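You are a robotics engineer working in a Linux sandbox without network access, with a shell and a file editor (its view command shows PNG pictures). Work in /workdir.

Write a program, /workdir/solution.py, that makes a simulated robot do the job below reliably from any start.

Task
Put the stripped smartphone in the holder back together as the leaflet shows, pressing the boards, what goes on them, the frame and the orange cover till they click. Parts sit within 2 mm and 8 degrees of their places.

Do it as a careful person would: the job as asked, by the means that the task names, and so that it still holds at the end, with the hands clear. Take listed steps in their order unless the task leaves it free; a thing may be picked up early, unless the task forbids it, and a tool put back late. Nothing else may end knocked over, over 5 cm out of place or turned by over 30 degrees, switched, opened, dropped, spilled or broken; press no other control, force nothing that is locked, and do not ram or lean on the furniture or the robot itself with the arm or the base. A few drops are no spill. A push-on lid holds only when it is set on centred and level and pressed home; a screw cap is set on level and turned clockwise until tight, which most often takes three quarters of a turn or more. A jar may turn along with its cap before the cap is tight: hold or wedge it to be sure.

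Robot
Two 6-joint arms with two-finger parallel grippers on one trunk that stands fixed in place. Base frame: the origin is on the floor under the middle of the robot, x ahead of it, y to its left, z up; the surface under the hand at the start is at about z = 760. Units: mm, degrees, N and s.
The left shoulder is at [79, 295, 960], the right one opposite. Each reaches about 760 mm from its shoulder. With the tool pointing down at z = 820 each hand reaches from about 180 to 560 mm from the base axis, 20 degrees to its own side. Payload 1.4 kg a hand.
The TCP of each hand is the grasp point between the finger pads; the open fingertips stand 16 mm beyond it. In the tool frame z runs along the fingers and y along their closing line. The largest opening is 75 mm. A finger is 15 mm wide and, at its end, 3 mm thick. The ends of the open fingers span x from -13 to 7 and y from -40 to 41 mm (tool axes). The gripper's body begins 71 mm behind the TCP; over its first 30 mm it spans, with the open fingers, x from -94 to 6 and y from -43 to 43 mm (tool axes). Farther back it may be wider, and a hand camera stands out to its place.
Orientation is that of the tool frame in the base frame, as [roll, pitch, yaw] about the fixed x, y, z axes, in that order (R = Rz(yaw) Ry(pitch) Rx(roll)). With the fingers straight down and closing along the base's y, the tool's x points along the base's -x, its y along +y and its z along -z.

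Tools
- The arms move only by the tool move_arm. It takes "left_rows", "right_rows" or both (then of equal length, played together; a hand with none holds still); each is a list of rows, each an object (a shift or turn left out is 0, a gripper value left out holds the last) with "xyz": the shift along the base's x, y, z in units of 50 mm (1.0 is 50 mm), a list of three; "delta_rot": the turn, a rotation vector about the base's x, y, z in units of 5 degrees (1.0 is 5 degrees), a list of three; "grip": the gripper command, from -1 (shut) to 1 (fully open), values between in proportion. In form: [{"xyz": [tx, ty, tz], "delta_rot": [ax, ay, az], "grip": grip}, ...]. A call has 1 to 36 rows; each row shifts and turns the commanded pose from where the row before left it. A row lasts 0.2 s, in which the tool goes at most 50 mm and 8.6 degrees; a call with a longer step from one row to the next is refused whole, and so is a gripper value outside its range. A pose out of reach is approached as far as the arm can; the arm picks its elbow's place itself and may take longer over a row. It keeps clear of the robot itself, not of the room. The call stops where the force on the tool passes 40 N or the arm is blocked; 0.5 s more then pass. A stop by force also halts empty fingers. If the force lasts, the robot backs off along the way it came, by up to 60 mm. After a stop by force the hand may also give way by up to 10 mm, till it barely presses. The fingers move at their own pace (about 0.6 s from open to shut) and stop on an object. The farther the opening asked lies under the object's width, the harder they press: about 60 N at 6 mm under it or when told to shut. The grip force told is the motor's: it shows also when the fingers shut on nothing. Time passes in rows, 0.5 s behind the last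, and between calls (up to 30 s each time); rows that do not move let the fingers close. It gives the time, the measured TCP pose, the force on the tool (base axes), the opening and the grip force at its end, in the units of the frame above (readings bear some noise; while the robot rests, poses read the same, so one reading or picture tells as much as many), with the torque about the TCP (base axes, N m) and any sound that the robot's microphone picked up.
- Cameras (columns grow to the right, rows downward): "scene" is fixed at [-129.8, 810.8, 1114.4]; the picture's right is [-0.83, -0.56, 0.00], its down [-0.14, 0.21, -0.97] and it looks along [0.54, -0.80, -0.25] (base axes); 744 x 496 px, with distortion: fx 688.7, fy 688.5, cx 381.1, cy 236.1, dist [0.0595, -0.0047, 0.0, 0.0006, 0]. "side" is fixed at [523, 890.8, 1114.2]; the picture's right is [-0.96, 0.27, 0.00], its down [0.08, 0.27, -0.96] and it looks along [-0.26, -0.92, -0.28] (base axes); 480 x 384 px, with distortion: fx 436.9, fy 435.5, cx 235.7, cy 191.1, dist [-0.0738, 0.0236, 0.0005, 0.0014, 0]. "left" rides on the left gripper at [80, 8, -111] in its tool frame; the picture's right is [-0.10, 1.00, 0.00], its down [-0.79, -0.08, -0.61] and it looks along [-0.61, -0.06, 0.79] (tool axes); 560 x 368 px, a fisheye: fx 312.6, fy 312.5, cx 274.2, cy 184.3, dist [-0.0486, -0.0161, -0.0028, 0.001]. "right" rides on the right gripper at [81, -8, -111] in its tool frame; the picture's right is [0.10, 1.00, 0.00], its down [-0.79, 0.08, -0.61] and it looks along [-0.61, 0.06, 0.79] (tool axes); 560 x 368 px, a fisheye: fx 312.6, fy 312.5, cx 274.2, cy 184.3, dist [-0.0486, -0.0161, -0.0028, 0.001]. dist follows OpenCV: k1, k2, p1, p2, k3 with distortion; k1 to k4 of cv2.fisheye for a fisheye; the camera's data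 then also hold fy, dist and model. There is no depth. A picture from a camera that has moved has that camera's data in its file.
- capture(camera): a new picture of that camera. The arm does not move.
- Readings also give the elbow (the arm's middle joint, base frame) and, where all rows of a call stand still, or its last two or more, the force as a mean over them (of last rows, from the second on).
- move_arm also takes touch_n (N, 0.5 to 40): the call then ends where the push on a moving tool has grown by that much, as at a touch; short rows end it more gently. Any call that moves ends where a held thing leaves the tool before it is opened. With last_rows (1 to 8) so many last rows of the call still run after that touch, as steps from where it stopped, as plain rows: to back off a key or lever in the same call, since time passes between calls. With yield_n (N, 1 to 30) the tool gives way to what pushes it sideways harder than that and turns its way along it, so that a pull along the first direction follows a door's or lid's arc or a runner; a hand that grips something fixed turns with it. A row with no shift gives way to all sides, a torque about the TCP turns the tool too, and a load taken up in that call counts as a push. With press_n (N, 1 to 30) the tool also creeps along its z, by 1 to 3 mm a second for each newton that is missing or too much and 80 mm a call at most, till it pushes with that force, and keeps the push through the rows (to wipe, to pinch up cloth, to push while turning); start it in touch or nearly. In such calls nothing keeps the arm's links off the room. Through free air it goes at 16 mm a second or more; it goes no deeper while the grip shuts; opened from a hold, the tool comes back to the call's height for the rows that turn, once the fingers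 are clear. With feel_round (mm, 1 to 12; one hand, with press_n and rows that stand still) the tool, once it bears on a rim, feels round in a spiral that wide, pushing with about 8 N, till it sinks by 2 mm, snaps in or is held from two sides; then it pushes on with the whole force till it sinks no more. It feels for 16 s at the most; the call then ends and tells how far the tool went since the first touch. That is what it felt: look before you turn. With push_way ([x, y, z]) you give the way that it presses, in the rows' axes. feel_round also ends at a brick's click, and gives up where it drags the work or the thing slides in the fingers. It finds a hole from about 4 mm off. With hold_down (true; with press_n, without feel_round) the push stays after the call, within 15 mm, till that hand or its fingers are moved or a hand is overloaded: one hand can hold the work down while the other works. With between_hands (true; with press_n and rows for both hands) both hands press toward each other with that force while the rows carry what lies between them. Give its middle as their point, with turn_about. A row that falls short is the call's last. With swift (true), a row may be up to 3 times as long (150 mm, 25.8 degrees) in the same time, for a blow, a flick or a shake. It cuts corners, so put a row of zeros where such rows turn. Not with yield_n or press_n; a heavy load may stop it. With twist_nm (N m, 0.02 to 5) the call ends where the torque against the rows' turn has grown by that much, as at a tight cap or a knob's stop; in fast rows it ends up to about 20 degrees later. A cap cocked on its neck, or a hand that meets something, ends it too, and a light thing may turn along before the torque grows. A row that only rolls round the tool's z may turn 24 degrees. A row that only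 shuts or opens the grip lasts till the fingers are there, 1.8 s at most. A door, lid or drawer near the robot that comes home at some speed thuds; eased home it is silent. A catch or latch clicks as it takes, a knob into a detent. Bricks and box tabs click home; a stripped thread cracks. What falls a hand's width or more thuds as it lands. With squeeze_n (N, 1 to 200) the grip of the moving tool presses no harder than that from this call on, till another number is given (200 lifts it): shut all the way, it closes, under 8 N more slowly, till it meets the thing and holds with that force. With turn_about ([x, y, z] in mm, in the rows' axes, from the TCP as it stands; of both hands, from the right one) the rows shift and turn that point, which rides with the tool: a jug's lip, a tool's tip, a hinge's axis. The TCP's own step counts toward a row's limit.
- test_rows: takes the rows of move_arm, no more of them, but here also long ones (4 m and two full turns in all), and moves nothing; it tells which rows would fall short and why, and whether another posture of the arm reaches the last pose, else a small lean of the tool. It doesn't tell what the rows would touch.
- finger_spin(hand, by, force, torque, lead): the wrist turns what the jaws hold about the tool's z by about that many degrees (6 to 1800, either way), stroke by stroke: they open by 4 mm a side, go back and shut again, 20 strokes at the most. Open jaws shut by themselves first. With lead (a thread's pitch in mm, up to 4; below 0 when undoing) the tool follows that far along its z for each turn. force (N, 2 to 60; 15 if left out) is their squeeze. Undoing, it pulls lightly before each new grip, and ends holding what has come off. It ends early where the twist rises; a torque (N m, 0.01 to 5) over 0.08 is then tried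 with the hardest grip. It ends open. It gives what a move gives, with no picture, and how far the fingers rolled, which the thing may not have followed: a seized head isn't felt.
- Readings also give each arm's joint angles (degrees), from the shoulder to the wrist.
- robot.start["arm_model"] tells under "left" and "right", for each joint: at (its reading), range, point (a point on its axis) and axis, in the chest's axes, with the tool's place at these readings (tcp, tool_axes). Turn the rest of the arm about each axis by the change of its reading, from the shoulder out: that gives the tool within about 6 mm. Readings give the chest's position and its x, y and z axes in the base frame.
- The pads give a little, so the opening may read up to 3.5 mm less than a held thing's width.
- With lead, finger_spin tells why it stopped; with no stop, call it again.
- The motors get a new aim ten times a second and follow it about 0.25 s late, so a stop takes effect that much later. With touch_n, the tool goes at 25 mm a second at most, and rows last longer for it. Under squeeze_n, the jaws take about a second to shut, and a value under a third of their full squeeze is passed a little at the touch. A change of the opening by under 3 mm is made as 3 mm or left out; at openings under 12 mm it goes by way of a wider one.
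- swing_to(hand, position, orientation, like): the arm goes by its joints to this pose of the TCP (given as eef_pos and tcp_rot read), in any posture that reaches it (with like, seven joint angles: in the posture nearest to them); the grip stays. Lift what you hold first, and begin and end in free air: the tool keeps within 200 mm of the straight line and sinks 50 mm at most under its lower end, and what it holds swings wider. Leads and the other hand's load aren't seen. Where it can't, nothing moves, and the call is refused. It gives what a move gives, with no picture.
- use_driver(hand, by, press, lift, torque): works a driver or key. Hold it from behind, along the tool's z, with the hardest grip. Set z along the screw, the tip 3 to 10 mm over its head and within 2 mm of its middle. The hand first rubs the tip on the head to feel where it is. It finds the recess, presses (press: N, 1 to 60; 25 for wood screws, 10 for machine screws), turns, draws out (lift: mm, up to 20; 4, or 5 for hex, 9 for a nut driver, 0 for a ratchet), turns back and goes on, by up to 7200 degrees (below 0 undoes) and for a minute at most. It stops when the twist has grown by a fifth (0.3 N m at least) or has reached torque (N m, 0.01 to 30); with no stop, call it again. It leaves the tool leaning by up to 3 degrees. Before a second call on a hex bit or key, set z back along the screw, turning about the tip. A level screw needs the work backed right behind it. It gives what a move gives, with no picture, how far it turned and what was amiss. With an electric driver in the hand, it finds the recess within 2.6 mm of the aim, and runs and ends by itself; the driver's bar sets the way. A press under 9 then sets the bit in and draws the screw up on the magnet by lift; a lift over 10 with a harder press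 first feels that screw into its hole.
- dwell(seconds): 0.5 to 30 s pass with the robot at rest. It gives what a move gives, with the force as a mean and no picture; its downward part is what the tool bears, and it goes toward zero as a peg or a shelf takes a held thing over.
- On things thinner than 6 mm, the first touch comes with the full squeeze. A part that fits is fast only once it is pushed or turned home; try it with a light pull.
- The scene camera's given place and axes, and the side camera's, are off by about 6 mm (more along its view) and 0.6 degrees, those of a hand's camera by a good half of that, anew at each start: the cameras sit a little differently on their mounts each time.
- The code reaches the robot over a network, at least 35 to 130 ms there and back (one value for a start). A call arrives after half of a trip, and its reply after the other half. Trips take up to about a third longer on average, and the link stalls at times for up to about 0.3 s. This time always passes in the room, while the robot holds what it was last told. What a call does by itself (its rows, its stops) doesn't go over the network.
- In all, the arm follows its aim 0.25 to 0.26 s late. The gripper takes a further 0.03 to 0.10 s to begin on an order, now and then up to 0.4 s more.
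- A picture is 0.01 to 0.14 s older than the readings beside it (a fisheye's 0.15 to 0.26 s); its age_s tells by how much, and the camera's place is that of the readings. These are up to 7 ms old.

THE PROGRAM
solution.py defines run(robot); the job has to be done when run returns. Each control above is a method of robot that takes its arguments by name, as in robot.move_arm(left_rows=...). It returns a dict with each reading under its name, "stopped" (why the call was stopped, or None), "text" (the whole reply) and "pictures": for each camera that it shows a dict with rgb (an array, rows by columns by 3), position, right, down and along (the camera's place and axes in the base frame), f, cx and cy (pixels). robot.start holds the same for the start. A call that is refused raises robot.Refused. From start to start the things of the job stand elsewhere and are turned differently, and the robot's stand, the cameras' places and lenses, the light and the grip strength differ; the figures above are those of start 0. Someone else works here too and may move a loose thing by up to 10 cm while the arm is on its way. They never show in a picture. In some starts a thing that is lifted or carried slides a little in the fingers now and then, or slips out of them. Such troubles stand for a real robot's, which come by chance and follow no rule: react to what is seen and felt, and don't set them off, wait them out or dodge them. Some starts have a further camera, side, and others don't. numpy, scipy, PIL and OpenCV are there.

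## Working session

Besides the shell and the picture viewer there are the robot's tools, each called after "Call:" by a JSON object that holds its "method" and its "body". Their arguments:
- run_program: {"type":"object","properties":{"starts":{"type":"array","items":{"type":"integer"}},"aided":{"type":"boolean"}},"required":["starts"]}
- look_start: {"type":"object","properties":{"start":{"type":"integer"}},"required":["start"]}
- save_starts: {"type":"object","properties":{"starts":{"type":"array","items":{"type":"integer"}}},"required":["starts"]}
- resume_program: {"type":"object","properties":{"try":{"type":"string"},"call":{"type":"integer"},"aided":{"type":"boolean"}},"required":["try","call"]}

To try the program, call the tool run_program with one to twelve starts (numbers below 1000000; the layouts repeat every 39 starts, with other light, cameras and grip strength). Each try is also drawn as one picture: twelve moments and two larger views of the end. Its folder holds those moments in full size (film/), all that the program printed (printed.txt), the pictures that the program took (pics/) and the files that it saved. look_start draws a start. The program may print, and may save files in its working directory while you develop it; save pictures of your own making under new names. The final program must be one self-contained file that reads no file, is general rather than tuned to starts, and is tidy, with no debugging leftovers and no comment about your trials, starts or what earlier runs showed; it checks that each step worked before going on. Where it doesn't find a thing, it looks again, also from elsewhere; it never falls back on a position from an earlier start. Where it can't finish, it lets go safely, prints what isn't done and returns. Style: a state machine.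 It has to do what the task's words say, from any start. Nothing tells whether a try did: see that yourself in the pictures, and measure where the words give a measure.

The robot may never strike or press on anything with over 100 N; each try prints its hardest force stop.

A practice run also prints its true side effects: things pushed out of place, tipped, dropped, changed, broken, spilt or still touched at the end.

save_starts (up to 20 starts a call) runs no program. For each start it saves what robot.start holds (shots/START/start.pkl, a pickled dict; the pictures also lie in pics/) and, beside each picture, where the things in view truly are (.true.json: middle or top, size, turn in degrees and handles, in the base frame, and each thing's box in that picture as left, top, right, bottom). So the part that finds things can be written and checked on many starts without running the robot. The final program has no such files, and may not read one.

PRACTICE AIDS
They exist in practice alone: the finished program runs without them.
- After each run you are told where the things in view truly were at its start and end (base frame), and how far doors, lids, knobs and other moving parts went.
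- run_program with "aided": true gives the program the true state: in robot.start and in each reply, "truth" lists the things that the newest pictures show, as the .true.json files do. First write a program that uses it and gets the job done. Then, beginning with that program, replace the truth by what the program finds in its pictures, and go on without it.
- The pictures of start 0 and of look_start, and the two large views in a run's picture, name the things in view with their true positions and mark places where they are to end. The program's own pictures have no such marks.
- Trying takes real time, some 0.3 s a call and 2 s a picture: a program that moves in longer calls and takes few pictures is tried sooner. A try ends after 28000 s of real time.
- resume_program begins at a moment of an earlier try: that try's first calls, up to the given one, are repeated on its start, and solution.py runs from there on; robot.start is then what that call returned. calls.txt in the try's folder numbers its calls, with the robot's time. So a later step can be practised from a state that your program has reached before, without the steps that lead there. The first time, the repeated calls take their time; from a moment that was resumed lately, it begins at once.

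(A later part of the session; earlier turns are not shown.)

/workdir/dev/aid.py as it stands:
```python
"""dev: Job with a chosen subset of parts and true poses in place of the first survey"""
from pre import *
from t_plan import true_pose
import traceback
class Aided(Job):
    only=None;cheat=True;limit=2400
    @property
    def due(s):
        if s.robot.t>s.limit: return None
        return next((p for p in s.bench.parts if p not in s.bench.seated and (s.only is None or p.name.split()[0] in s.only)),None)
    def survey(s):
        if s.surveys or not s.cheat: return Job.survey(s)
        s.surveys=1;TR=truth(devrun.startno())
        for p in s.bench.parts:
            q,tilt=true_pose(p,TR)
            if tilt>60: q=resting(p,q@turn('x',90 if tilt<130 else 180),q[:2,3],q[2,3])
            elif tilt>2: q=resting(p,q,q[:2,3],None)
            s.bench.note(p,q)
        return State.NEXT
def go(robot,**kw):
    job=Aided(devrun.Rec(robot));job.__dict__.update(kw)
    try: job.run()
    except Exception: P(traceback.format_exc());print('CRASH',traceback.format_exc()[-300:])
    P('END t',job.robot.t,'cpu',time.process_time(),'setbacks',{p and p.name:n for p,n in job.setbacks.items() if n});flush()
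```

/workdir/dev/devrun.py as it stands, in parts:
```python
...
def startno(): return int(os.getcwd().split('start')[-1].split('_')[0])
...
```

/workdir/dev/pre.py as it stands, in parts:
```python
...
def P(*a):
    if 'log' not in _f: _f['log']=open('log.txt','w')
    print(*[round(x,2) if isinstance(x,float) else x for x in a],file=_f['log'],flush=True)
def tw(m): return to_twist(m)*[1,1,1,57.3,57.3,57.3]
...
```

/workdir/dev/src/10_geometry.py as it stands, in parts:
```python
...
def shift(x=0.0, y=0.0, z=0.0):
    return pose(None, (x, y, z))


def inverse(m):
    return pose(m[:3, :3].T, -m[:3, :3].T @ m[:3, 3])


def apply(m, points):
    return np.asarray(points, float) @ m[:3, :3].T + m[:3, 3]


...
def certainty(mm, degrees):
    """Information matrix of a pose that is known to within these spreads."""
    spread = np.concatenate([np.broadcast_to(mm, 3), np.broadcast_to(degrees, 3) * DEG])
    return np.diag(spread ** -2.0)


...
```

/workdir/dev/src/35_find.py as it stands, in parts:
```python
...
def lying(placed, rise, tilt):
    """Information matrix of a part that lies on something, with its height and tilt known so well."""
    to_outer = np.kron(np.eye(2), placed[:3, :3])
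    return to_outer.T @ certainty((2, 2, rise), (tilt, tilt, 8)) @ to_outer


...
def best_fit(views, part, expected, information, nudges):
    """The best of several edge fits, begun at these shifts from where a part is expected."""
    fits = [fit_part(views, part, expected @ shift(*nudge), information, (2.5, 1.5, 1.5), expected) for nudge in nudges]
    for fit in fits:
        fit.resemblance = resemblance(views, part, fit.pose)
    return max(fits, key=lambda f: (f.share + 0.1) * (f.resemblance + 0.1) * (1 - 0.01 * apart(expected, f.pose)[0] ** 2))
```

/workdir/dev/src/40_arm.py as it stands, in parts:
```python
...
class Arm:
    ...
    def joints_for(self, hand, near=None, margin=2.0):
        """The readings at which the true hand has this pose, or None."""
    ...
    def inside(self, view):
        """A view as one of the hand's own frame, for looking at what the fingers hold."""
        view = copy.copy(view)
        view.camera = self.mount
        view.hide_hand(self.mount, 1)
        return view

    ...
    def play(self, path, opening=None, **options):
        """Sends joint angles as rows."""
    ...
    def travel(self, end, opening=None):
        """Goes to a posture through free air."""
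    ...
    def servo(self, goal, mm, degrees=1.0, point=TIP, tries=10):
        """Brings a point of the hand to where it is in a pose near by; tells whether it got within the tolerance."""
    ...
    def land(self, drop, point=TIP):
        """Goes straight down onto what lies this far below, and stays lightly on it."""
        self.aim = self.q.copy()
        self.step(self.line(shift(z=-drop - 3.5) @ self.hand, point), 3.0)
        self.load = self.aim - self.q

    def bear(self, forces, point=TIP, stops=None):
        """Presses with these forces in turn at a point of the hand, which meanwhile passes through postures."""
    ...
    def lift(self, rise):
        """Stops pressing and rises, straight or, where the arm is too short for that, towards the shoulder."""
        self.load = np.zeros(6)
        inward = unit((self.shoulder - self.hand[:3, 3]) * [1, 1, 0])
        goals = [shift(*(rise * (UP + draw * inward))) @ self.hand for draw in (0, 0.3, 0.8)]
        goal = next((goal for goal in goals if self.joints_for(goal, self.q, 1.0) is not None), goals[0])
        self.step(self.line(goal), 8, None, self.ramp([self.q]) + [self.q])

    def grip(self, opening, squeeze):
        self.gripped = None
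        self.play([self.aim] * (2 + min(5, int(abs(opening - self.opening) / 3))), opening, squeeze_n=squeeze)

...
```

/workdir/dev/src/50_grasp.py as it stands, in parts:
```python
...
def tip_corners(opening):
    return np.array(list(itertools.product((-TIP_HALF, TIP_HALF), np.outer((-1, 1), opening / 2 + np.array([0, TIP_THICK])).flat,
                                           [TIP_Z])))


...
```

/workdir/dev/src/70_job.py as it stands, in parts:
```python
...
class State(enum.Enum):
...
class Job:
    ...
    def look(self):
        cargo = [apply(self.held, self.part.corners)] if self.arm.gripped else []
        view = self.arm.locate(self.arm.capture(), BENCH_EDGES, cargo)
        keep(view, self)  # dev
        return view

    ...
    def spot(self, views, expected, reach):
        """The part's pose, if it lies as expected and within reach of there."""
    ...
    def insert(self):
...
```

View /tmp/a.png

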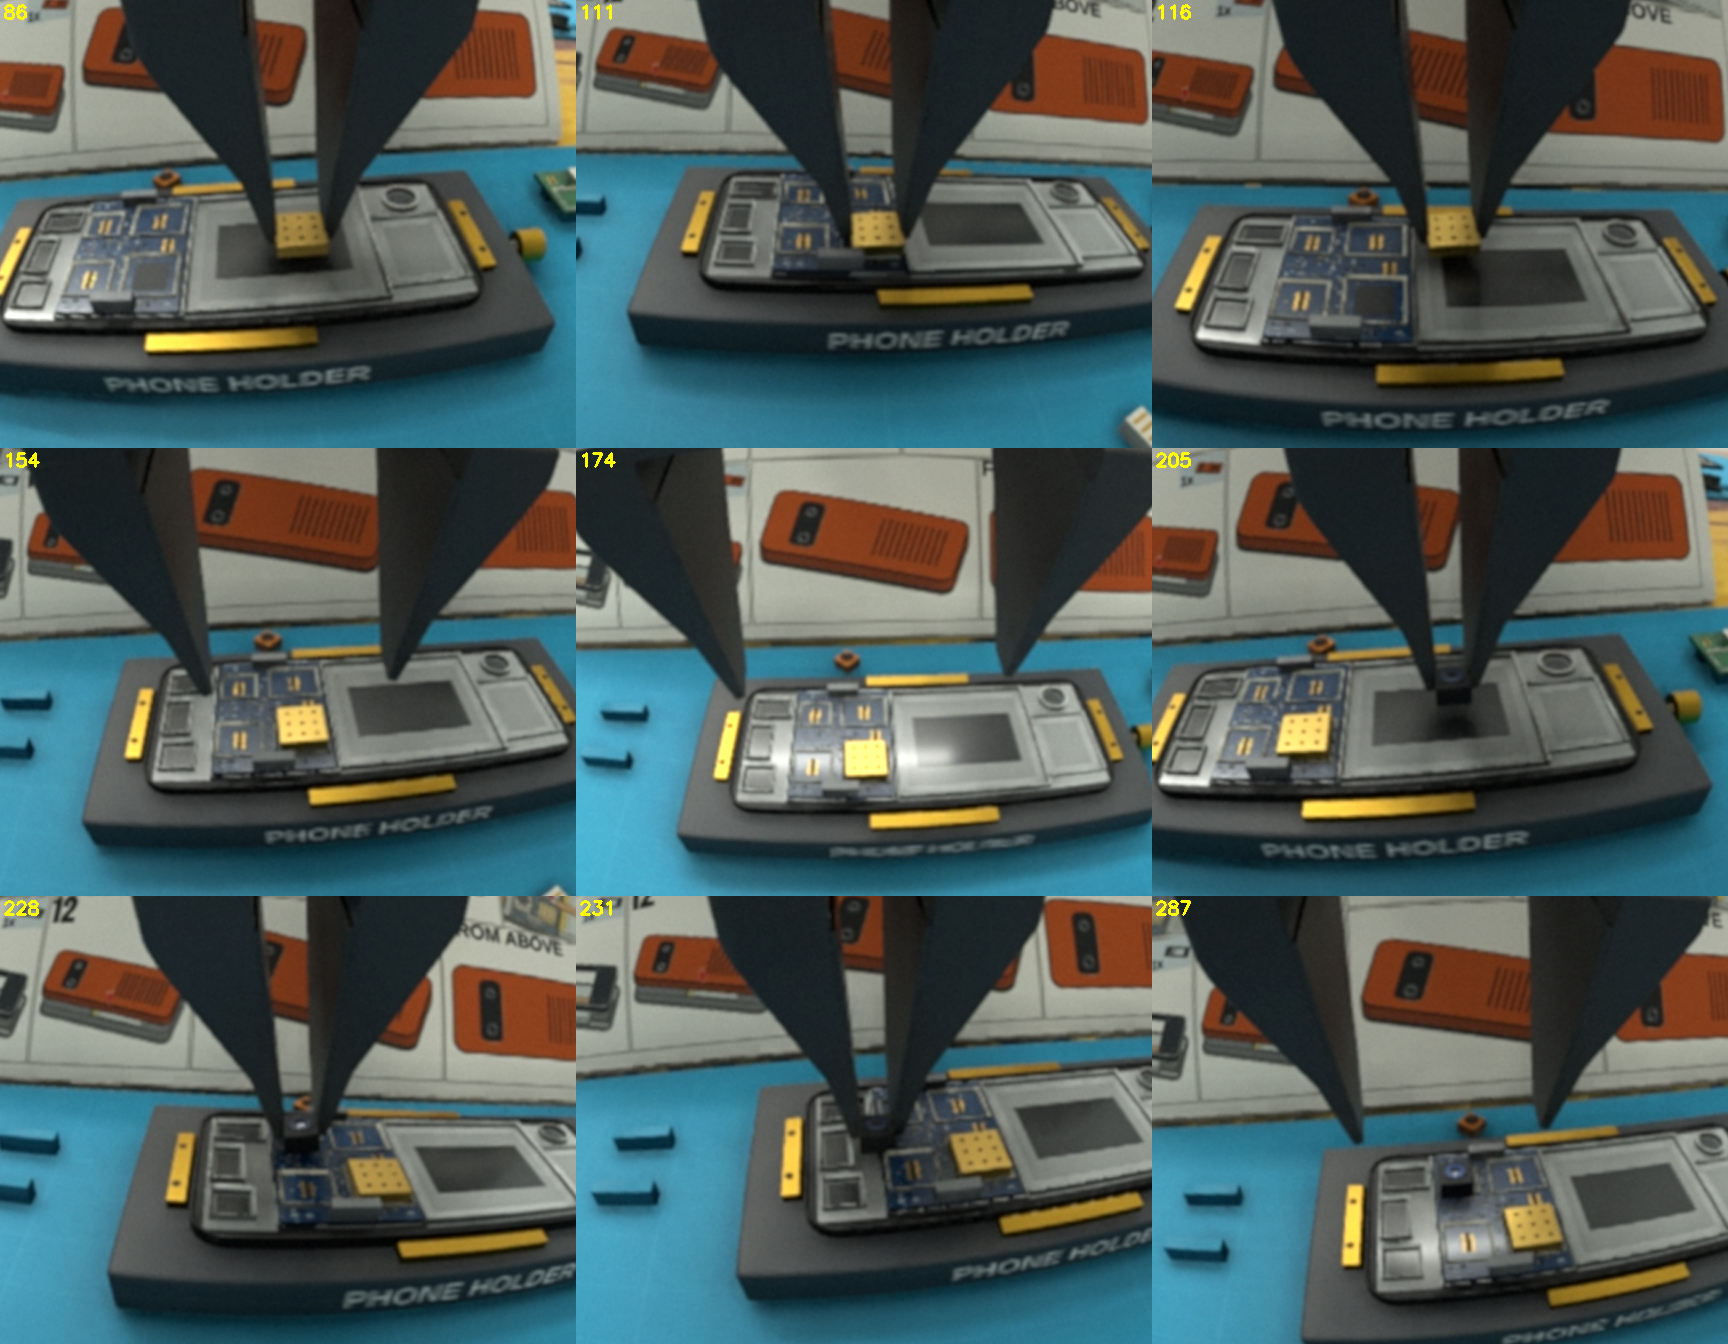

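```bash
cd /workdir/dev; cat > exp2.py <<'E'
"""closing experiment"""
from pre import *
import aid
class X(aid.Aided):
    def rise(s,label,ref):
        arm,part=s.arm,s.part;axis=s.hold.grasp.grip.axis
        v=arm.inside(s.look());mm=np.array([.05,.05,1.5]);mm[axis]=.5;dg=np.array([.6,.6,3]);dg[axis]=3
        f=best_fit([v],part,ref,certainty(mm,dg),[(0,0,0),(0,0,1.3),(0,0,2.5)]);t=tw(inverse(ref)@f.pose)
        return f'{label}: z {t[2]:.2f} roll {t[3+axis]:.1f} w {arm.opening-s.hold.grasp.grip.width:.1f} F {arm.squeeze:.0f} ({f.share:.1f}) dt {s.robot.t-s.t0:.1f} |'
    def pick(s):
        part,hold=s.part,s.hold
        arm,grasp,placed=s.use(hold.arm),hold.grasp,hold.turned
        arm.travel(arm.joints_for(shift(z=HOVER)@placed@grasp.hand),hold.opening)
        placed=s.spot([s.look()],placed,8)
        if placed is None: s.bench.seated.append(part);return State.NEXT
        P('  lean',grasp.lean,'axis',grasp.grip.axis)
        modes=[(45,),(5,45),(15,),(5,20),(45,),(7,45),(2,12)]
        for mode in modes:
            arm.servo(shift(z=5)@placed@grasp.hand,(1.5,1.5,2),1.5)
            v=s.look();fit=best_fit([v],part,placed,lying(placed,.03,.05),NUDGES[:5]*.6);placed=fit.pose
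            arm.servo(placed@grasp.hand,(1.2,1.2,.45),1.2)
            v=s.look();placed=best_fit([v],part,placed,lying(placed,.03,.05),NUDGES[:1]).pose
            ref=inverse(v.hand)@placed;off=(inverse(placed@grasp.hand)@v.hand)[:3,3];tip=apply(inverse(placed)@v.hand,tip_corners(10))[:,2].min()
            axis=grasp.grip.axis;ref[1,3]=0;ref[:3,:3]=inverse(grasp.hand)[:3,:3];out=[]
            for f in mode:
                s.t0=s.robot.t
                arm.play([arm.aim]*(6 if f==mode[0] else 3),0,squeeze_n=f);out.append(s.rise(f'{f}',ref))
            arm.lift(8);out.append(s.rise('up',ref))
            P(f'  y {off[1]:.1f} tip {tip:.1f} |',*out)
            arm.land(8);arm.bear([-1.5*UP]);arm.grip(hold.opening,10);arm.lift(8)
            placed=s.spot([s.look()],placed,5)
            if placed is None: break
        arm.lift(20);s.bench.seated.append(part);return State.NEXT
def go(robot,**kw):
    aid.Aided=X;aid.go(robot,**kw)
E
cat > /workdir/solution.py <<'E'
import sys; sys.path.insert(0,'/workdir/dev')
import exp2
def run(robot):
    s=exp2.devrun.startno()%39
    only={4:'headphone',1:'earpiece',5:'vibration',17:'headphone',23:'selfie',9:'selfie',27:'sim',28:'wide'}[s]
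    exp2.go(robot,only=only.split(),limit=400)
E
python3 -c "import exp2"
```

```text
(no output)
```

Call:
{"method": "run_program", "body": {"starts": [4,1,5,17,9,27]}}

```text
start 4: the program ran to its end; ended at 170 s after 144 calls; force stops 0; side effects: none; picture: runs/025_start4/film.png
truly, at the start (base frame, mm): earpiece middle [239.0, -95.0, 769.0], turned 141.0 degrees; selfie camera middle [259.0, 274.0, 769.0], turned -8.0 degrees; headphone module middle [242.0, 89.0, 769.0], turned 87.0 degrees; vibration motor middle [347.0, -72.0, 769.0], turned 177.0 degrees; slim battery middle [242.0, -5.0, 769.0], turned 69.0 degrees; logic board middle [425.0, 225.0, 776.0], turned -90.0 degrees; charging board middle [440.0, -45.0, 776.0], turned -90.0 degrees; main camera middle [298.0, -102.0, 769.0], turned 30.0 degrees; wide camera middle [329.0, 406.0, 769.0], turned 25.0 degrees; shield can middle [260.0, 225.0, 775.0], turned -90.0 degrees; sim reader middle [260.0, 105.0, 775.0], turned -90.0 degrees; loudspeaker middle [332.0, 226.0, 769.0], turned -19.0 degrees; link strip middle [389.0, -254.0, 763.0], turned -16.0 degrees; connector clip middle [313.0, 15.0, 775.0], turned -90.0 degrees; mid frame middle [282.0, 339.0, 771.0], turned 14.0 degrees; rear cover middle [424.0, -132.0, 771.0], turned 8.0 degrees
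truly, at the end (base frame, mm): earpiece middle [239.0, -95.0, 769.0], turned 141.0 degrees; selfie camera middle [259.0, 274.0, 769.0], turned -8.0 degrees; headphone module middle [235.0, 106.0, 769.0], turned 84.0 degrees; vibration motor middle [347.0, -72.0, 769.0], turned 177.0 degrees; slim battery middle [242.0, -5.0, 769.0], turned 69.0 degrees; logic board middle [425.0, 225.0, 776.0], turned -90.0 degrees; charging board middle [440.0, -45.0, 776.0], turned -90.0 degrees; main camera middle [298.0, -102.0, 769.0], turned 30.0 degrees; wide camera middle [329.0, 406.0, 769.0], turned 25.0 degrees; shield can middle [260.0, 225.0, 775.0], turned -90.0 degrees; sim reader middle [260.0, 105.0, 775.0], turned -90.0 degrees; loudspeaker middle [332.0, 226.0, 769.0], turned -19.0 degrees; link strip middle [389.0, -254.0, 763.0], turned -16.0 degrees; connector clip middle [313.0, 15.0, 775.0], turned -90.0 degrees; mid frame middle [282.0, 339.0, 771.0], turned 14.0 degrees; rear cover middle [424.0, -132.0, 771.0], turned 8.0 degrees
Not done: selfie camera, earpiece, vibration motor, charging board, logic board, sim reader, shield can, wide camera, main camera, loudspeaker, battery, link strip, connector clip, mid frame, rear cover

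start 1: the program ran to its end; ended at 186 s after 142 calls; force stops 0; side effects: none; picture: runs/025_start1/film.png
truly, at the start (base frame, mm): earpiece middle [578.0, 23.0, 769.0], turned 29.0 degrees; selfie camera middle [580.0, 136.0, 769.0], turned -137.0 degrees; headphone module middle [416.0, -3.0, 769.0], turned -114.0 degrees; vibration motor middle [326.0, 218.0, 769.0], turned -169.0 degrees; slim battery middle [347.0, -63.0, 769.0], turned -174.0 degrees; logic board middle [525.0, 225.0, 776.0], turned -90.0 degrees; charging board middle [540.0, -45.0, 776.0], turned -90.0 degrees; main camera middle [365.0, 255.0, 769.0], turned 62.0 degrees; wide camera middle [432.0, 260.0, 769.0], turned 174.0 degrees; shield can middle [360.0, 225.0, 775.0], turned -90.0 degrees; sim reader middle [360.0, 105.0, 775.0], turned -90.0 degrees; loudspeaker middle [569.0, -141.0, 769.0], turned 120.0 degrees; link strip middle [407.0, -88.0, 769.0], turned 84.0 degrees; connector clip middle [413.0, 15.0, 775.0], turned -90.0 degrees; mid frame middle [516.0, 355.0, 771.0], turned -56.0 degrees; rear cover middle [481.0, -211.0, 771.0], turned 93.0 degrees
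truly, at the end (base frame, mm): earpiece middle [573.0, 28.0, 769.0], turned 30.0 degrees; selfie camera middle [580.0, 136.0, 769.0], turned -137.0 degrees; headphone module middle [416.0, -3.0, 769.0], turned -114.0 degrees; vibration motor middle [326.0, 218.0, 769.0], turned -169.0 degrees; slim battery middle [347.0, -63.0, 769.0], turned -174.0 degrees; logic board middle [525.0, 225.0, 776.0], turned -90.0 degrees; charging board middle [540.0, -45.0, 776.0], turned -90.0 degrees; main camera middle [365.0, 255.0, 769.0], turned 62.0 degrees; wide camera middle [432.0, 260.0, 769.0], turned 174.0 degrees; shield can middle [360.0, 225.0, 775.0], turned -90.0 degrees; sim reader middle [360.0, 105.0, 775.0], turned -90.0 degrees; loudspeaker middle [569.0, -141.0, 769.0], turned 120.0 degrees; link strip middle [407.0, -88.0, 769.0], turned 84.0 degrees; connector clip middle [413.0, 15.0, 775.0], turned -90.0 degrees; mid frame middle [516.0, 355.0, 771.0], turned -56.0 degrees; rear cover middle [481.0, -211.0, 771.0], turned 93.0 degrees
Not done: headphone module, selfie camera, vibration motor, charging board, logic board, sim reader, shield can, wide camera, main camera, loudspeaker, battery, link strip, connector clip, mid frame, rear cover

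start 5: the program ran to its end; ended at 227 s after 191 calls; force stops 0; side effects: none; picture: runs/025_start5/film.png
truly, at the start (base frame, mm): earpiece middle [399.0, 136.0, 769.0], turned -82.0 degrees; selfie camera middle [390.0, 23.0, 769.0], turned -38.0 degrees; headphone module middle [591.0, 99.0, 769.0], turned 37.0 degrees; vibration motor middle [483.0, 110.0, 769.0], turned 39.0 degrees; slim battery middle [401.0, -228.0, 769.0], turned 119.0 degrees; logic board middle [575.0, 125.0, 776.0], turned -90.0 degrees; charging board middle [590.0, -145.0, 776.0], turned -90.0 degrees; main camera middle [448.0, 114.0, 769.0], turned -175.0 degrees; wide camera middle [502.0, -1.0, 769.0], turned 92.0 degrees; shield can middle [410.0, 125.0, 775.0], turned -90.0 degrees; sim reader middle [410.0, 5.0, 775.0], turned -90.0 degrees; loudspeaker middle [358.0, -138.0, 763.0], turned -28.0 degrees; link strip middle [431.0, -132.0, 769.0], turned 14.0 degrees; connector clip middle [463.0, -85.0, 775.0], turned -90.0 degrees; mid frame middle [513.0, 207.0, 771.0], turned -158.0 degrees; rear cover middle [537.0, -261.0, 771.0], turned -112.0 degrees
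truly, at the end (base frame, mm): earpiece middle [399.0, 136.0, 769.0], turned -82.0 degrees; selfie camera middle [390.0, 23.0, 769.0], turned -38.0 degrees; headphone module middle [591.0, 99.0, 769.0], turned 37.0 degrees; vibration motor middle [486.0, 116.0, 769.0], turned 23.0 degrees; slim battery middle [401.0, -228.0, 769.0], turned 119.0 degrees; logic board middle [575.0, 125.0, 776.0], turned -90.0 degrees; charging board middle [590.0, -145.0, 776.0], turned -90.0 degrees; main camera middle [448.0, 114.0, 769.0], turned -175.0 degrees; wide camera middle [502.0, -1.0, 769.0], turned 92.0 degrees; shield can middle [410.0, 125.0, 775.0], turned -90.0 degrees; sim reader middle [410.0, 5.0, 775.0], turned -90.0 degrees; loudspeaker middle [358.0, -138.0, 763.0], turned -28.0 degrees; link strip middle [431.0, -132.0, 769.0], turned 14.0 degrees; connector clip middle [463.0, -85.0, 775.0], turned -90.0 degrees; mid frame middle [513.0, 207.0, 771.0], turned -158.0 degrees; rear cover middle [537.0, -261.0, 771.0], turned -112.0 degrees
Not done: headphone module, selfie camera, earpiece, charging board, logic board, sim reader, shield can, wide camera, main camera, loudspeaker, battery, link strip, connector clip, mid frame, rear cover

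start 17: the program ran to its end; ended at 157 s after 131 calls; force stops 0; side effects: none; picture: runs/025_start17/film.png
truly, at the start (base frame, mm): earpiece middle [279.0, 325.0, 769.0], turned -24.0 degrees; selfie camera middle [284.0, 192.0, 769.0], turned -157.0 degrees; headphone module middle [235.0, 169.0, 769.0], turned 179.0 degrees; vibration motor middle [257.0, 232.0, 769.0], turned 82.0 degrees; slim battery middle [322.0, -146.0, 769.0], turned 95.0 degrees; logic board middle [425.0, 175.0, 776.0], turned -90.0 degrees; charging board middle [440.0, -95.0, 776.0], turned -90.0 degrees; main camera middle [347.0, 316.0, 769.0], turned 139.0 degrees; wide camera middle [226.0, -11.0, 769.0], turned 71.0 degrees; shield can middle [260.0, 175.0, 775.0], turned -90.0 degrees; sim reader middle [260.0, 55.0, 775.0], turned -90.0 degrees; loudspeaker middle [455.0, 163.0, 769.0], turned -90.0 degrees; link strip middle [348.0, 156.0, 769.0], turned -96.0 degrees; connector clip middle [313.0, -35.0, 775.0], turned -90.0 degrees; mid frame middle [400.0, 285.0, 771.0], turned -90.0 degrees; rear cover middle [404.0, -269.0, 771.0], turned -42.0 degrees
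truly, at the end (base frame, mm): earpiece middle [279.0, 325.0, 769.0], turned -24.0 degrees; selfie camera middle [284.0, 192.0, 769.0], turned -157.0 degrees; headphone module middle [211.0, 176.0, 766.0], turned 66.0 degrees; vibration motor middle [257.0, 232.0, 769.0], turned 82.0 degrees; slim battery middle [322.0, -146.0, 769.0], turned 95.0 degrees; logic board middle [425.0, 175.0, 776.0], turned -90.0 degrees; charging board middle [440.0, -95.0, 776.0], turned -90.0 degrees; main camera middle [347.0, 316.0, 769.0], turned 139.0 degrees; wide camera middle [226.0, -11.0, 769.0], turned 72.0 degrees; shield can middle [260.0, 175.0, 775.0], turned -90.0 degrees; sim reader middle [260.0, 55.0, 775.0], turned -90.0 degrees; loudspeaker middle [455.0, 163.0, 769.0], turned -90.0 degrees; link strip middle [348.0, 156.0, 769.0], turned -96.0 degrees; connector clip middle [313.0, -35.0, 775.0], turned -90.0 degrees; mid frame middle [400.0, 285.0, 771.0], turned -90.0 degrees; rear cover middle [404.0, -269.0, 771.0], turned -42.0 degrees
Not done: selfie camera, earpiece, vibration motor, charging board, logic board, sim reader, shield can, wide camera, main camera, loudspeaker, battery, link strip, connector clip, mid frame, rear cover

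start 9: the program ran to its end; ended at 187 s after 148 calls; force stops 0; side effects: none; picture: runs/025_start9/film.png
truly, at the start (base frame, mm): earpiece middle [576.0, 38.0, 769.0], turned -174.0 degrees; selfie camera middle [518.0, -50.0, 769.0], turned 86.0 degrees; headphone module middle [565.0, 368.0, 769.0], turned 43.0 degrees; vibration motor middle [310.0, 284.0, 763.0], turned -26.0 degrees; slim battery middle [355.0, -10.0, 769.0], turned 29.0 degrees; logic board middle [525.0, 275.0, 776.0], turned -90.0 degrees; charging board middle [540.0, 5.0, 776.0], turned -90.0 degrees; main camera middle [443.0, 441.0, 769.0], turned 71.0 degrees; wide camera middle [324.0, 246.0, 769.0], turned 101.0 degrees; shield can middle [360.0, 275.0, 775.0], turned -90.0 degrees; sim reader middle [360.0, 155.0, 775.0], turned -90.0 degrees; loudspeaker middle [427.0, 29.0, 769.0], turned 16.0 degrees; link strip middle [393.0, 154.0, 769.0], turned 134.0 degrees; connector clip middle [413.0, 65.0, 775.0], turned -90.0 degrees; mid frame middle [570.0, 458.0, 769.0], turned -25.0 degrees; rear cover middle [480.0, -165.0, 771.0], turned 106.0 degrees
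truly, at the end (base frame, mm): earpiece middle [576.0, 38.0, 769.0], turned -174.0 degrees; selfie camera middle [510.0, -55.0, 769.0], turned 86.0 degrees; headphone module middle [565.0, 368.0, 769.0], turned 43.0 degrees; vibration motor middle [310.0, 284.0, 763.0], turned -26.0 degrees; slim battery middle [355.0, -10.0, 769.0], turned 29.0 degrees; logic board middle [525.0, 275.0, 776.0], turned -90.0 degrees; charging board middle [540.0, 5.0, 776.0], turned -90.0 degrees; main camera middle [443.0, 441.0, 769.0], turned 71.0 degrees; wide camera middle [324.0, 246.0, 769.0], turned 101.0 degrees; shield can middle [360.0, 275.0, 775.0], turned -90.0 degrees; sim reader middle [360.0, 155.0, 775.0], turned -90.0 degrees; loudspeaker middle [427.0, 29.0, 769.0], turned 16.0 degrees; link strip middle [393.0, 154.0, 769.0], turned 134.0 degrees; connector clip middle [413.0, 65.0, 775.0], turned -90.0 degrees; mid frame middle [570.0, 458.0, 769.0], turned -25.0 degrees; rear cover middle [480.0, -165.0, 771.0], turned 106.0 degrees
Not done: headphone module, earpiece, vibration motor, charging board, logic board, sim reader, shield can, wide camera, main camera, loudspeaker, battery, link strip, connector clip, mid frame, rear cover

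start 27: the program ran to its end; ended at 114 s after 87 calls; force stops 0; side effects: none; picture: runs/025_start27/film.png
truly, at the start (base frame, mm): earpiece middle [385.0, 92.0, 769.0], turned -23.0 degrees; selfie camera middle [388.0, 17.0, 769.0], turned -169.0 degrees; headphone module middle [369.0, -230.0, 769.0], turned -31.0 degrees; vibration motor middle [335.0, 54.0, 769.0], turned -19.0 degrees; slim battery middle [320.0, -145.0, 769.0], turned 28.0 degrees; logic board middle [475.0, 125.0, 776.0], turned -90.0 degrees; charging board middle [490.0, -145.0, 776.0], turned -90.0 degrees; main camera middle [508.0, 295.0, 769.0], turned 176.0 degrees; wide camera middle [400.0, -32.0, 769.0], turned 62.0 degrees; shield can middle [310.0, 125.0, 775.0], turned -90.0 degrees; sim reader middle [310.0, 5.0, 775.0], turned -90.0 degrees; loudspeaker middle [303.0, -216.0, 769.0], turned 169.0 degrees; link strip middle [282.0, -30.0, 766.0], turned -56.0 degrees; connector clip middle [363.0, -85.0, 775.0], turned -90.0 degrees; mid frame middle [356.0, 233.0, 771.0], turned 18.0 degrees; rear cover middle [527.0, -311.0, 768.0], turned -127.0 degrees
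truly, at the end (base frame, mm): earpiece middle [385.0, 92.0, 769.0], turned -23.0 degrees; selfie camera middle [388.0, 17.0, 769.0], turned -169.0 degrees; headphone module middle [369.0, -230.0, 769.0], turned -31.0 degrees; vibration motor middle [335.0, 54.0, 769.0], turned -19.0 degrees; slim battery middle [320.0, -145.0, 769.0], turned 28.0 degrees; logic board middle [475.0, 125.0, 776.0], turned -90.0 degrees; charging board middle [490.0, -145.0, 776.0], turned -90.0 degrees; main camera middle [508.0, 295.0, 769.0], turned 176.0 degrees; wide camera middle [400.0, -32.0, 769.0], turned 62.0 degrees; shield can middle [310.0, 125.0, 775.0], turned -90.0 degrees; sim reader middle [291.0, 11.0, 768.0], turned -92.0 degrees; loudspeaker middle [303.0, -216.0, 769.0], turned 169.0 degrees; link strip middle [282.0, -30.0, 766.0], turned -56.0 degrees; connector clip middle [363.0, -85.0, 775.0], turned -90.0 degrees; mid frame middle [356.0, 233.0, 771.0], turned 18.0 degrees; rear cover middle [527.0, -311.0, 768.0], turned -127.0 degrees
Not done: headphone module, selfie camera, earpiece, vibration motor, charging board, logic board, shield can, wide camera, main camera, loudspeaker, battery, link strip, connector clip, mid frame, rear cover
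```

```bash
cd /workdir; for s in 4 1 5 17 9 27; do echo "#### $s"; dev/lg 025_start$s PICK | egrep " y |lean|TROUB" | sed 's/ dt [0-9.]*//g'| cut -c1-190; done
```

```text
#### 4
 lean 0 axis 0
 y -0.0 tip 3.0 | 45: z 1.41 roll -0.8 w -1.1 F 46 (0.7) | up: z 1.38 roll -0.3 w -1.1 F 47 (0.7) |
 y -0.4 tip 3.0 | 5: z 0.38 roll -0.1 w -1.1 F 42 (0.6) | 45: z 0.25 roll 0.7 w -1.1 F 42 (0.7) | up: z 0.12 roll 1.3 w -1.1 F 42 (0.7) |
 y 1.0 tip 3.5 | 15: z 0.20 roll 0.8 w -1.0 F 38 (0.7) | up: z 0.18 roll 1.3 w -1.0 F 38 (0.8) |
 y 0.8 tip 3.4 | 5: z 1.04 roll -0.7 w -1.0 F 38 (0.7) | 20: z 0.89 roll -0.3 w -1.0 F 38 (0.7) | up: z 0.96 roll -0.3 w -1.0 F 38 (0.7) |
 y -0.3 tip 3.0 | 45: z 0.65 roll -0.1 w -1.1 F 46 (0.7) | up: z 0.54 roll 0.4 w -1.1 F 46 (0.8) |
 y 0.5 tip 3.6 | 7: z -0.19 roll -0.1 w -0.5 F 9 (0.7) | 45: z -0.11 roll -0.3 w -1.1 F 42 (0.7) | up: z -0.29 roll 1.0 w -1.1 F 42 (0.8) |
 y 0.7 tip 2.6 | 2: z 1.39 roll 0.5 w -1.0 F 36 (0.7) | 12: z 1.35 roll 0.8 w -1.0 F 37 (0.7) | up: z 1.37 roll 0.7 w -1.0 F 37 (0.7) |
#### 1
 lean 38 axis 1
 y 0.8 tip 3.7 | 45: z 0.32 roll 0.4 w -1.2 F 50 (0.4) | up: z 0.70 roll -2.0 w -1.2 F 51 (0.5) |
 y 1.1 tip 3.3 | 5: z 0.32 roll 0.1 w -0.8 F 8 (0.4) | 45: z 0.47 roll 0.1 w -1.2 F 50 (0.5) | up: z 0.36 roll -0.6 w -1.2 F 50 (0.4) |
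 y -1.5 tip 3.1 | 15: z -0.70 roll 0.3 w -0.9 F 16 (0.5) | up: z -0.37 roll -1.4 w -0.9 F 16 (0.4) |
 y 0.4 tip 2.4 | 5: z 0.80 roll 0.2 w -0.8 F 8 (0.5) | 20: z 0.88 roll -1.1 w -0.9 F 18 (0.6) | up: z 1.00 roll -0.2 w -0.9 F 18 (0.5) |
 y 0.5 tip 2.8 | 45: z 1.41 roll -0.4 w -1.2 F 50 (0.6) | up: z 1.45 roll 0.4 w -1.2 F 49 (0.6) |
#### 5
 lean 30 axis 1
 y 0.6 tip 3.1 | 45: z -0.94 roll -0.5 w -1.2 F 42 (0.8) | up: z -1.01 roll -0.1 w -1.2 F 42 (0.7) |
 y 1.4 tip 2.3 | 5: z -0.17 roll 0.4 w -1.2 F 32 (0.8) | 45: z -0.18 roll 0.4 w -1.2 F 41 (0.8) | up: z -0.14 roll 0.3 w -1.2 F 41 (0.8) |
 y -0.2 tip 2.3 | 15: z 0.51 roll 1.4 w -1.2 F 20 (0.7) | up: z 0.52 roll 1.3 w -1.2 F 21 (0.8) |
 y -0.5 tip 2.3 | 5: z 2.01 roll 1.5 w -0.8 F 9 (0.8) | 20: z 2.02 roll 1.3 w -1.2 F 16 (0.8) | up: z 2.04 roll 0.4 w -1.2 F 16 (0.8) |
 y 0.1 tip 3.1 | 45: z 0.70 roll 0.8 w -1.2 F 42 (0.7) | up: z 0.71 roll 0.8 w -1.2 F 43 (0.7) |
 y 0.5 tip 2.9 | 7: z -0.02 roll -0.3 w -1.2 F 31 (0.7) | 45: z -0.36 roll 0.6 w -1.2 F 42 (0.7) | up: z -0.29 roll 0.3 w -1.2 F 42 (0.7) |
 y -0.6 tip 2.3 | 2: z 2.64 roll 1.0 w -9.8 F 18 (0.6) | 12: z 2.57 roll 1.0 w -9.8 F 19 (0.4) | up: z 2.01 roll 0.1 w -9.8 F 18 (1.0) |
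#### 17
 lean 0 axis 0
 y -1.0 tip 2.7 | 45: z 1.23 roll 1.9 w -1.1 F 48 (0.3) | up: z 1.49 roll 0.5 w -1.1 F 47 (0.6) |
 y -0.6 tip 2.6 | 5: z 1.89 roll 0.3 w -1.1 F 43 (0.3) | 45: z 1.80 roll 0.4 w -1.1 F 42 (0.3) | up: z 1.05 roll 2.8 w -1.1 F 43 (0.4) |
 y 0.3 tip 2.9 | 15: z -0.14 roll -0.2 w -1.1 F 38 (0.3) | up: z 0.16 roll -0.7 w -1.1 F 38 (0.5) |
 y 0.6 tip 3.1 | 5: z 0.02 roll 1.1 w -0.5 F 9 (0.3) | 20: z -0.02 roll 1.4 w -1.1 F 42 (0.3) | up: z 0.30 roll 1.3 w -1.1 F 42 (0.3) |
 y -0.2 tip 2.4 | 45: z 0.39 roll 0.7 w -1.1 F 47 (0.3) | up: z 0.40 roll 0.8 w -1.1 F 47 (0.3) |
 y 2.5 tip 1.5 | 7: z 1.11 roll 2.1 w -0.5 F 9 (0.2) | 45: z 0.83 roll 3.4 w -1.1 F 43 (0.2) | up: z -0.50 roll -0.4 w -1.1 F 43 (0.3) |
#### 9
 lean -15.0 axis 0
 y -1.1 tip 1.3 | 45: z 2.57 roll -1.6 w -0.2 F 40 (0.8) | up: z 2.19 roll -3.1 w -0.2 F 40 (0.9) |
 y 0.3 tip 1.3 | 5: z 0.67 roll 0.4 w -0.9 F 26 (0.9) | 45: z 0.74 roll 0.8 w -1.1 F 43 (0.9) | up: z 0.54 roll 0.2 w -1.1 F 42 (0.9) |
 y 0.7 tip 1.0 | 15: z 0.72 roll 1.0 w -0.9 F 24 (0.9) | up: z 0.45 roll 0.7 w -0.9 F 24 (0.9) |
 y 0.7 tip 1.1 | 5: z 2.07 roll 0.7 w -0.9 F 21 (0.9) | 20: z 2.01 roll 0.8 w -0.9 F 20 (0.9) | up: z 1.92 roll 0.1 w -0.9 F 21 (0.8) |
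 y 0.4 tip 1.4 | 45: z 1.32 roll 1.6 w -1.3 F 44 (0.9) | up: z 0.92 roll 0.6 w -1.3 F 44 (0.9) |
 y -0.1 tip 0.8 | 7: z 0.20 roll 0.9 w -0.9 F 24 (0.9) | 45: z 0.22 roll 1.0 w -1.1 F 42 (0.9) | up: z 0.13 roll 1.4 w -1.1 F 42 (0.9) |
 y 0.1 tip 1.0 | 2: z 0.76 roll 1.5 w -0.3 F 5 (0.9) | 12: z 0.79 roll 1.5 w -1.0 F 36 (0.9) | up: z 0.50 roll 1.0 w -1.0 F 36 (0.9) |
#### 27
 lean 10 axis 0
 y 0.1 tip 1.4 | 45: z 2.29 roll 1.0 w -1.3 F 44 (0.8) | up: z 2.21 roll 1.5 w -1.3 F 44 (0.9) |
 y -1.2 tip 2.2 | 5: z 2.57 roll 9.3 w -0.5 F 6 (0.9) | 45: z 2.63 roll 8.5 w -1.1 F 56 (0.8) | up: z 2.61 roll 9.2 w -1.1 F 56 (0.9) |
 y 0.6 tip 1.9 | 15: z 2.01 roll 0.1 w -0.9 F 19 (0.9) | up: z 2.01 roll 0.2 w -0.9 F 19 (0.9) |
```

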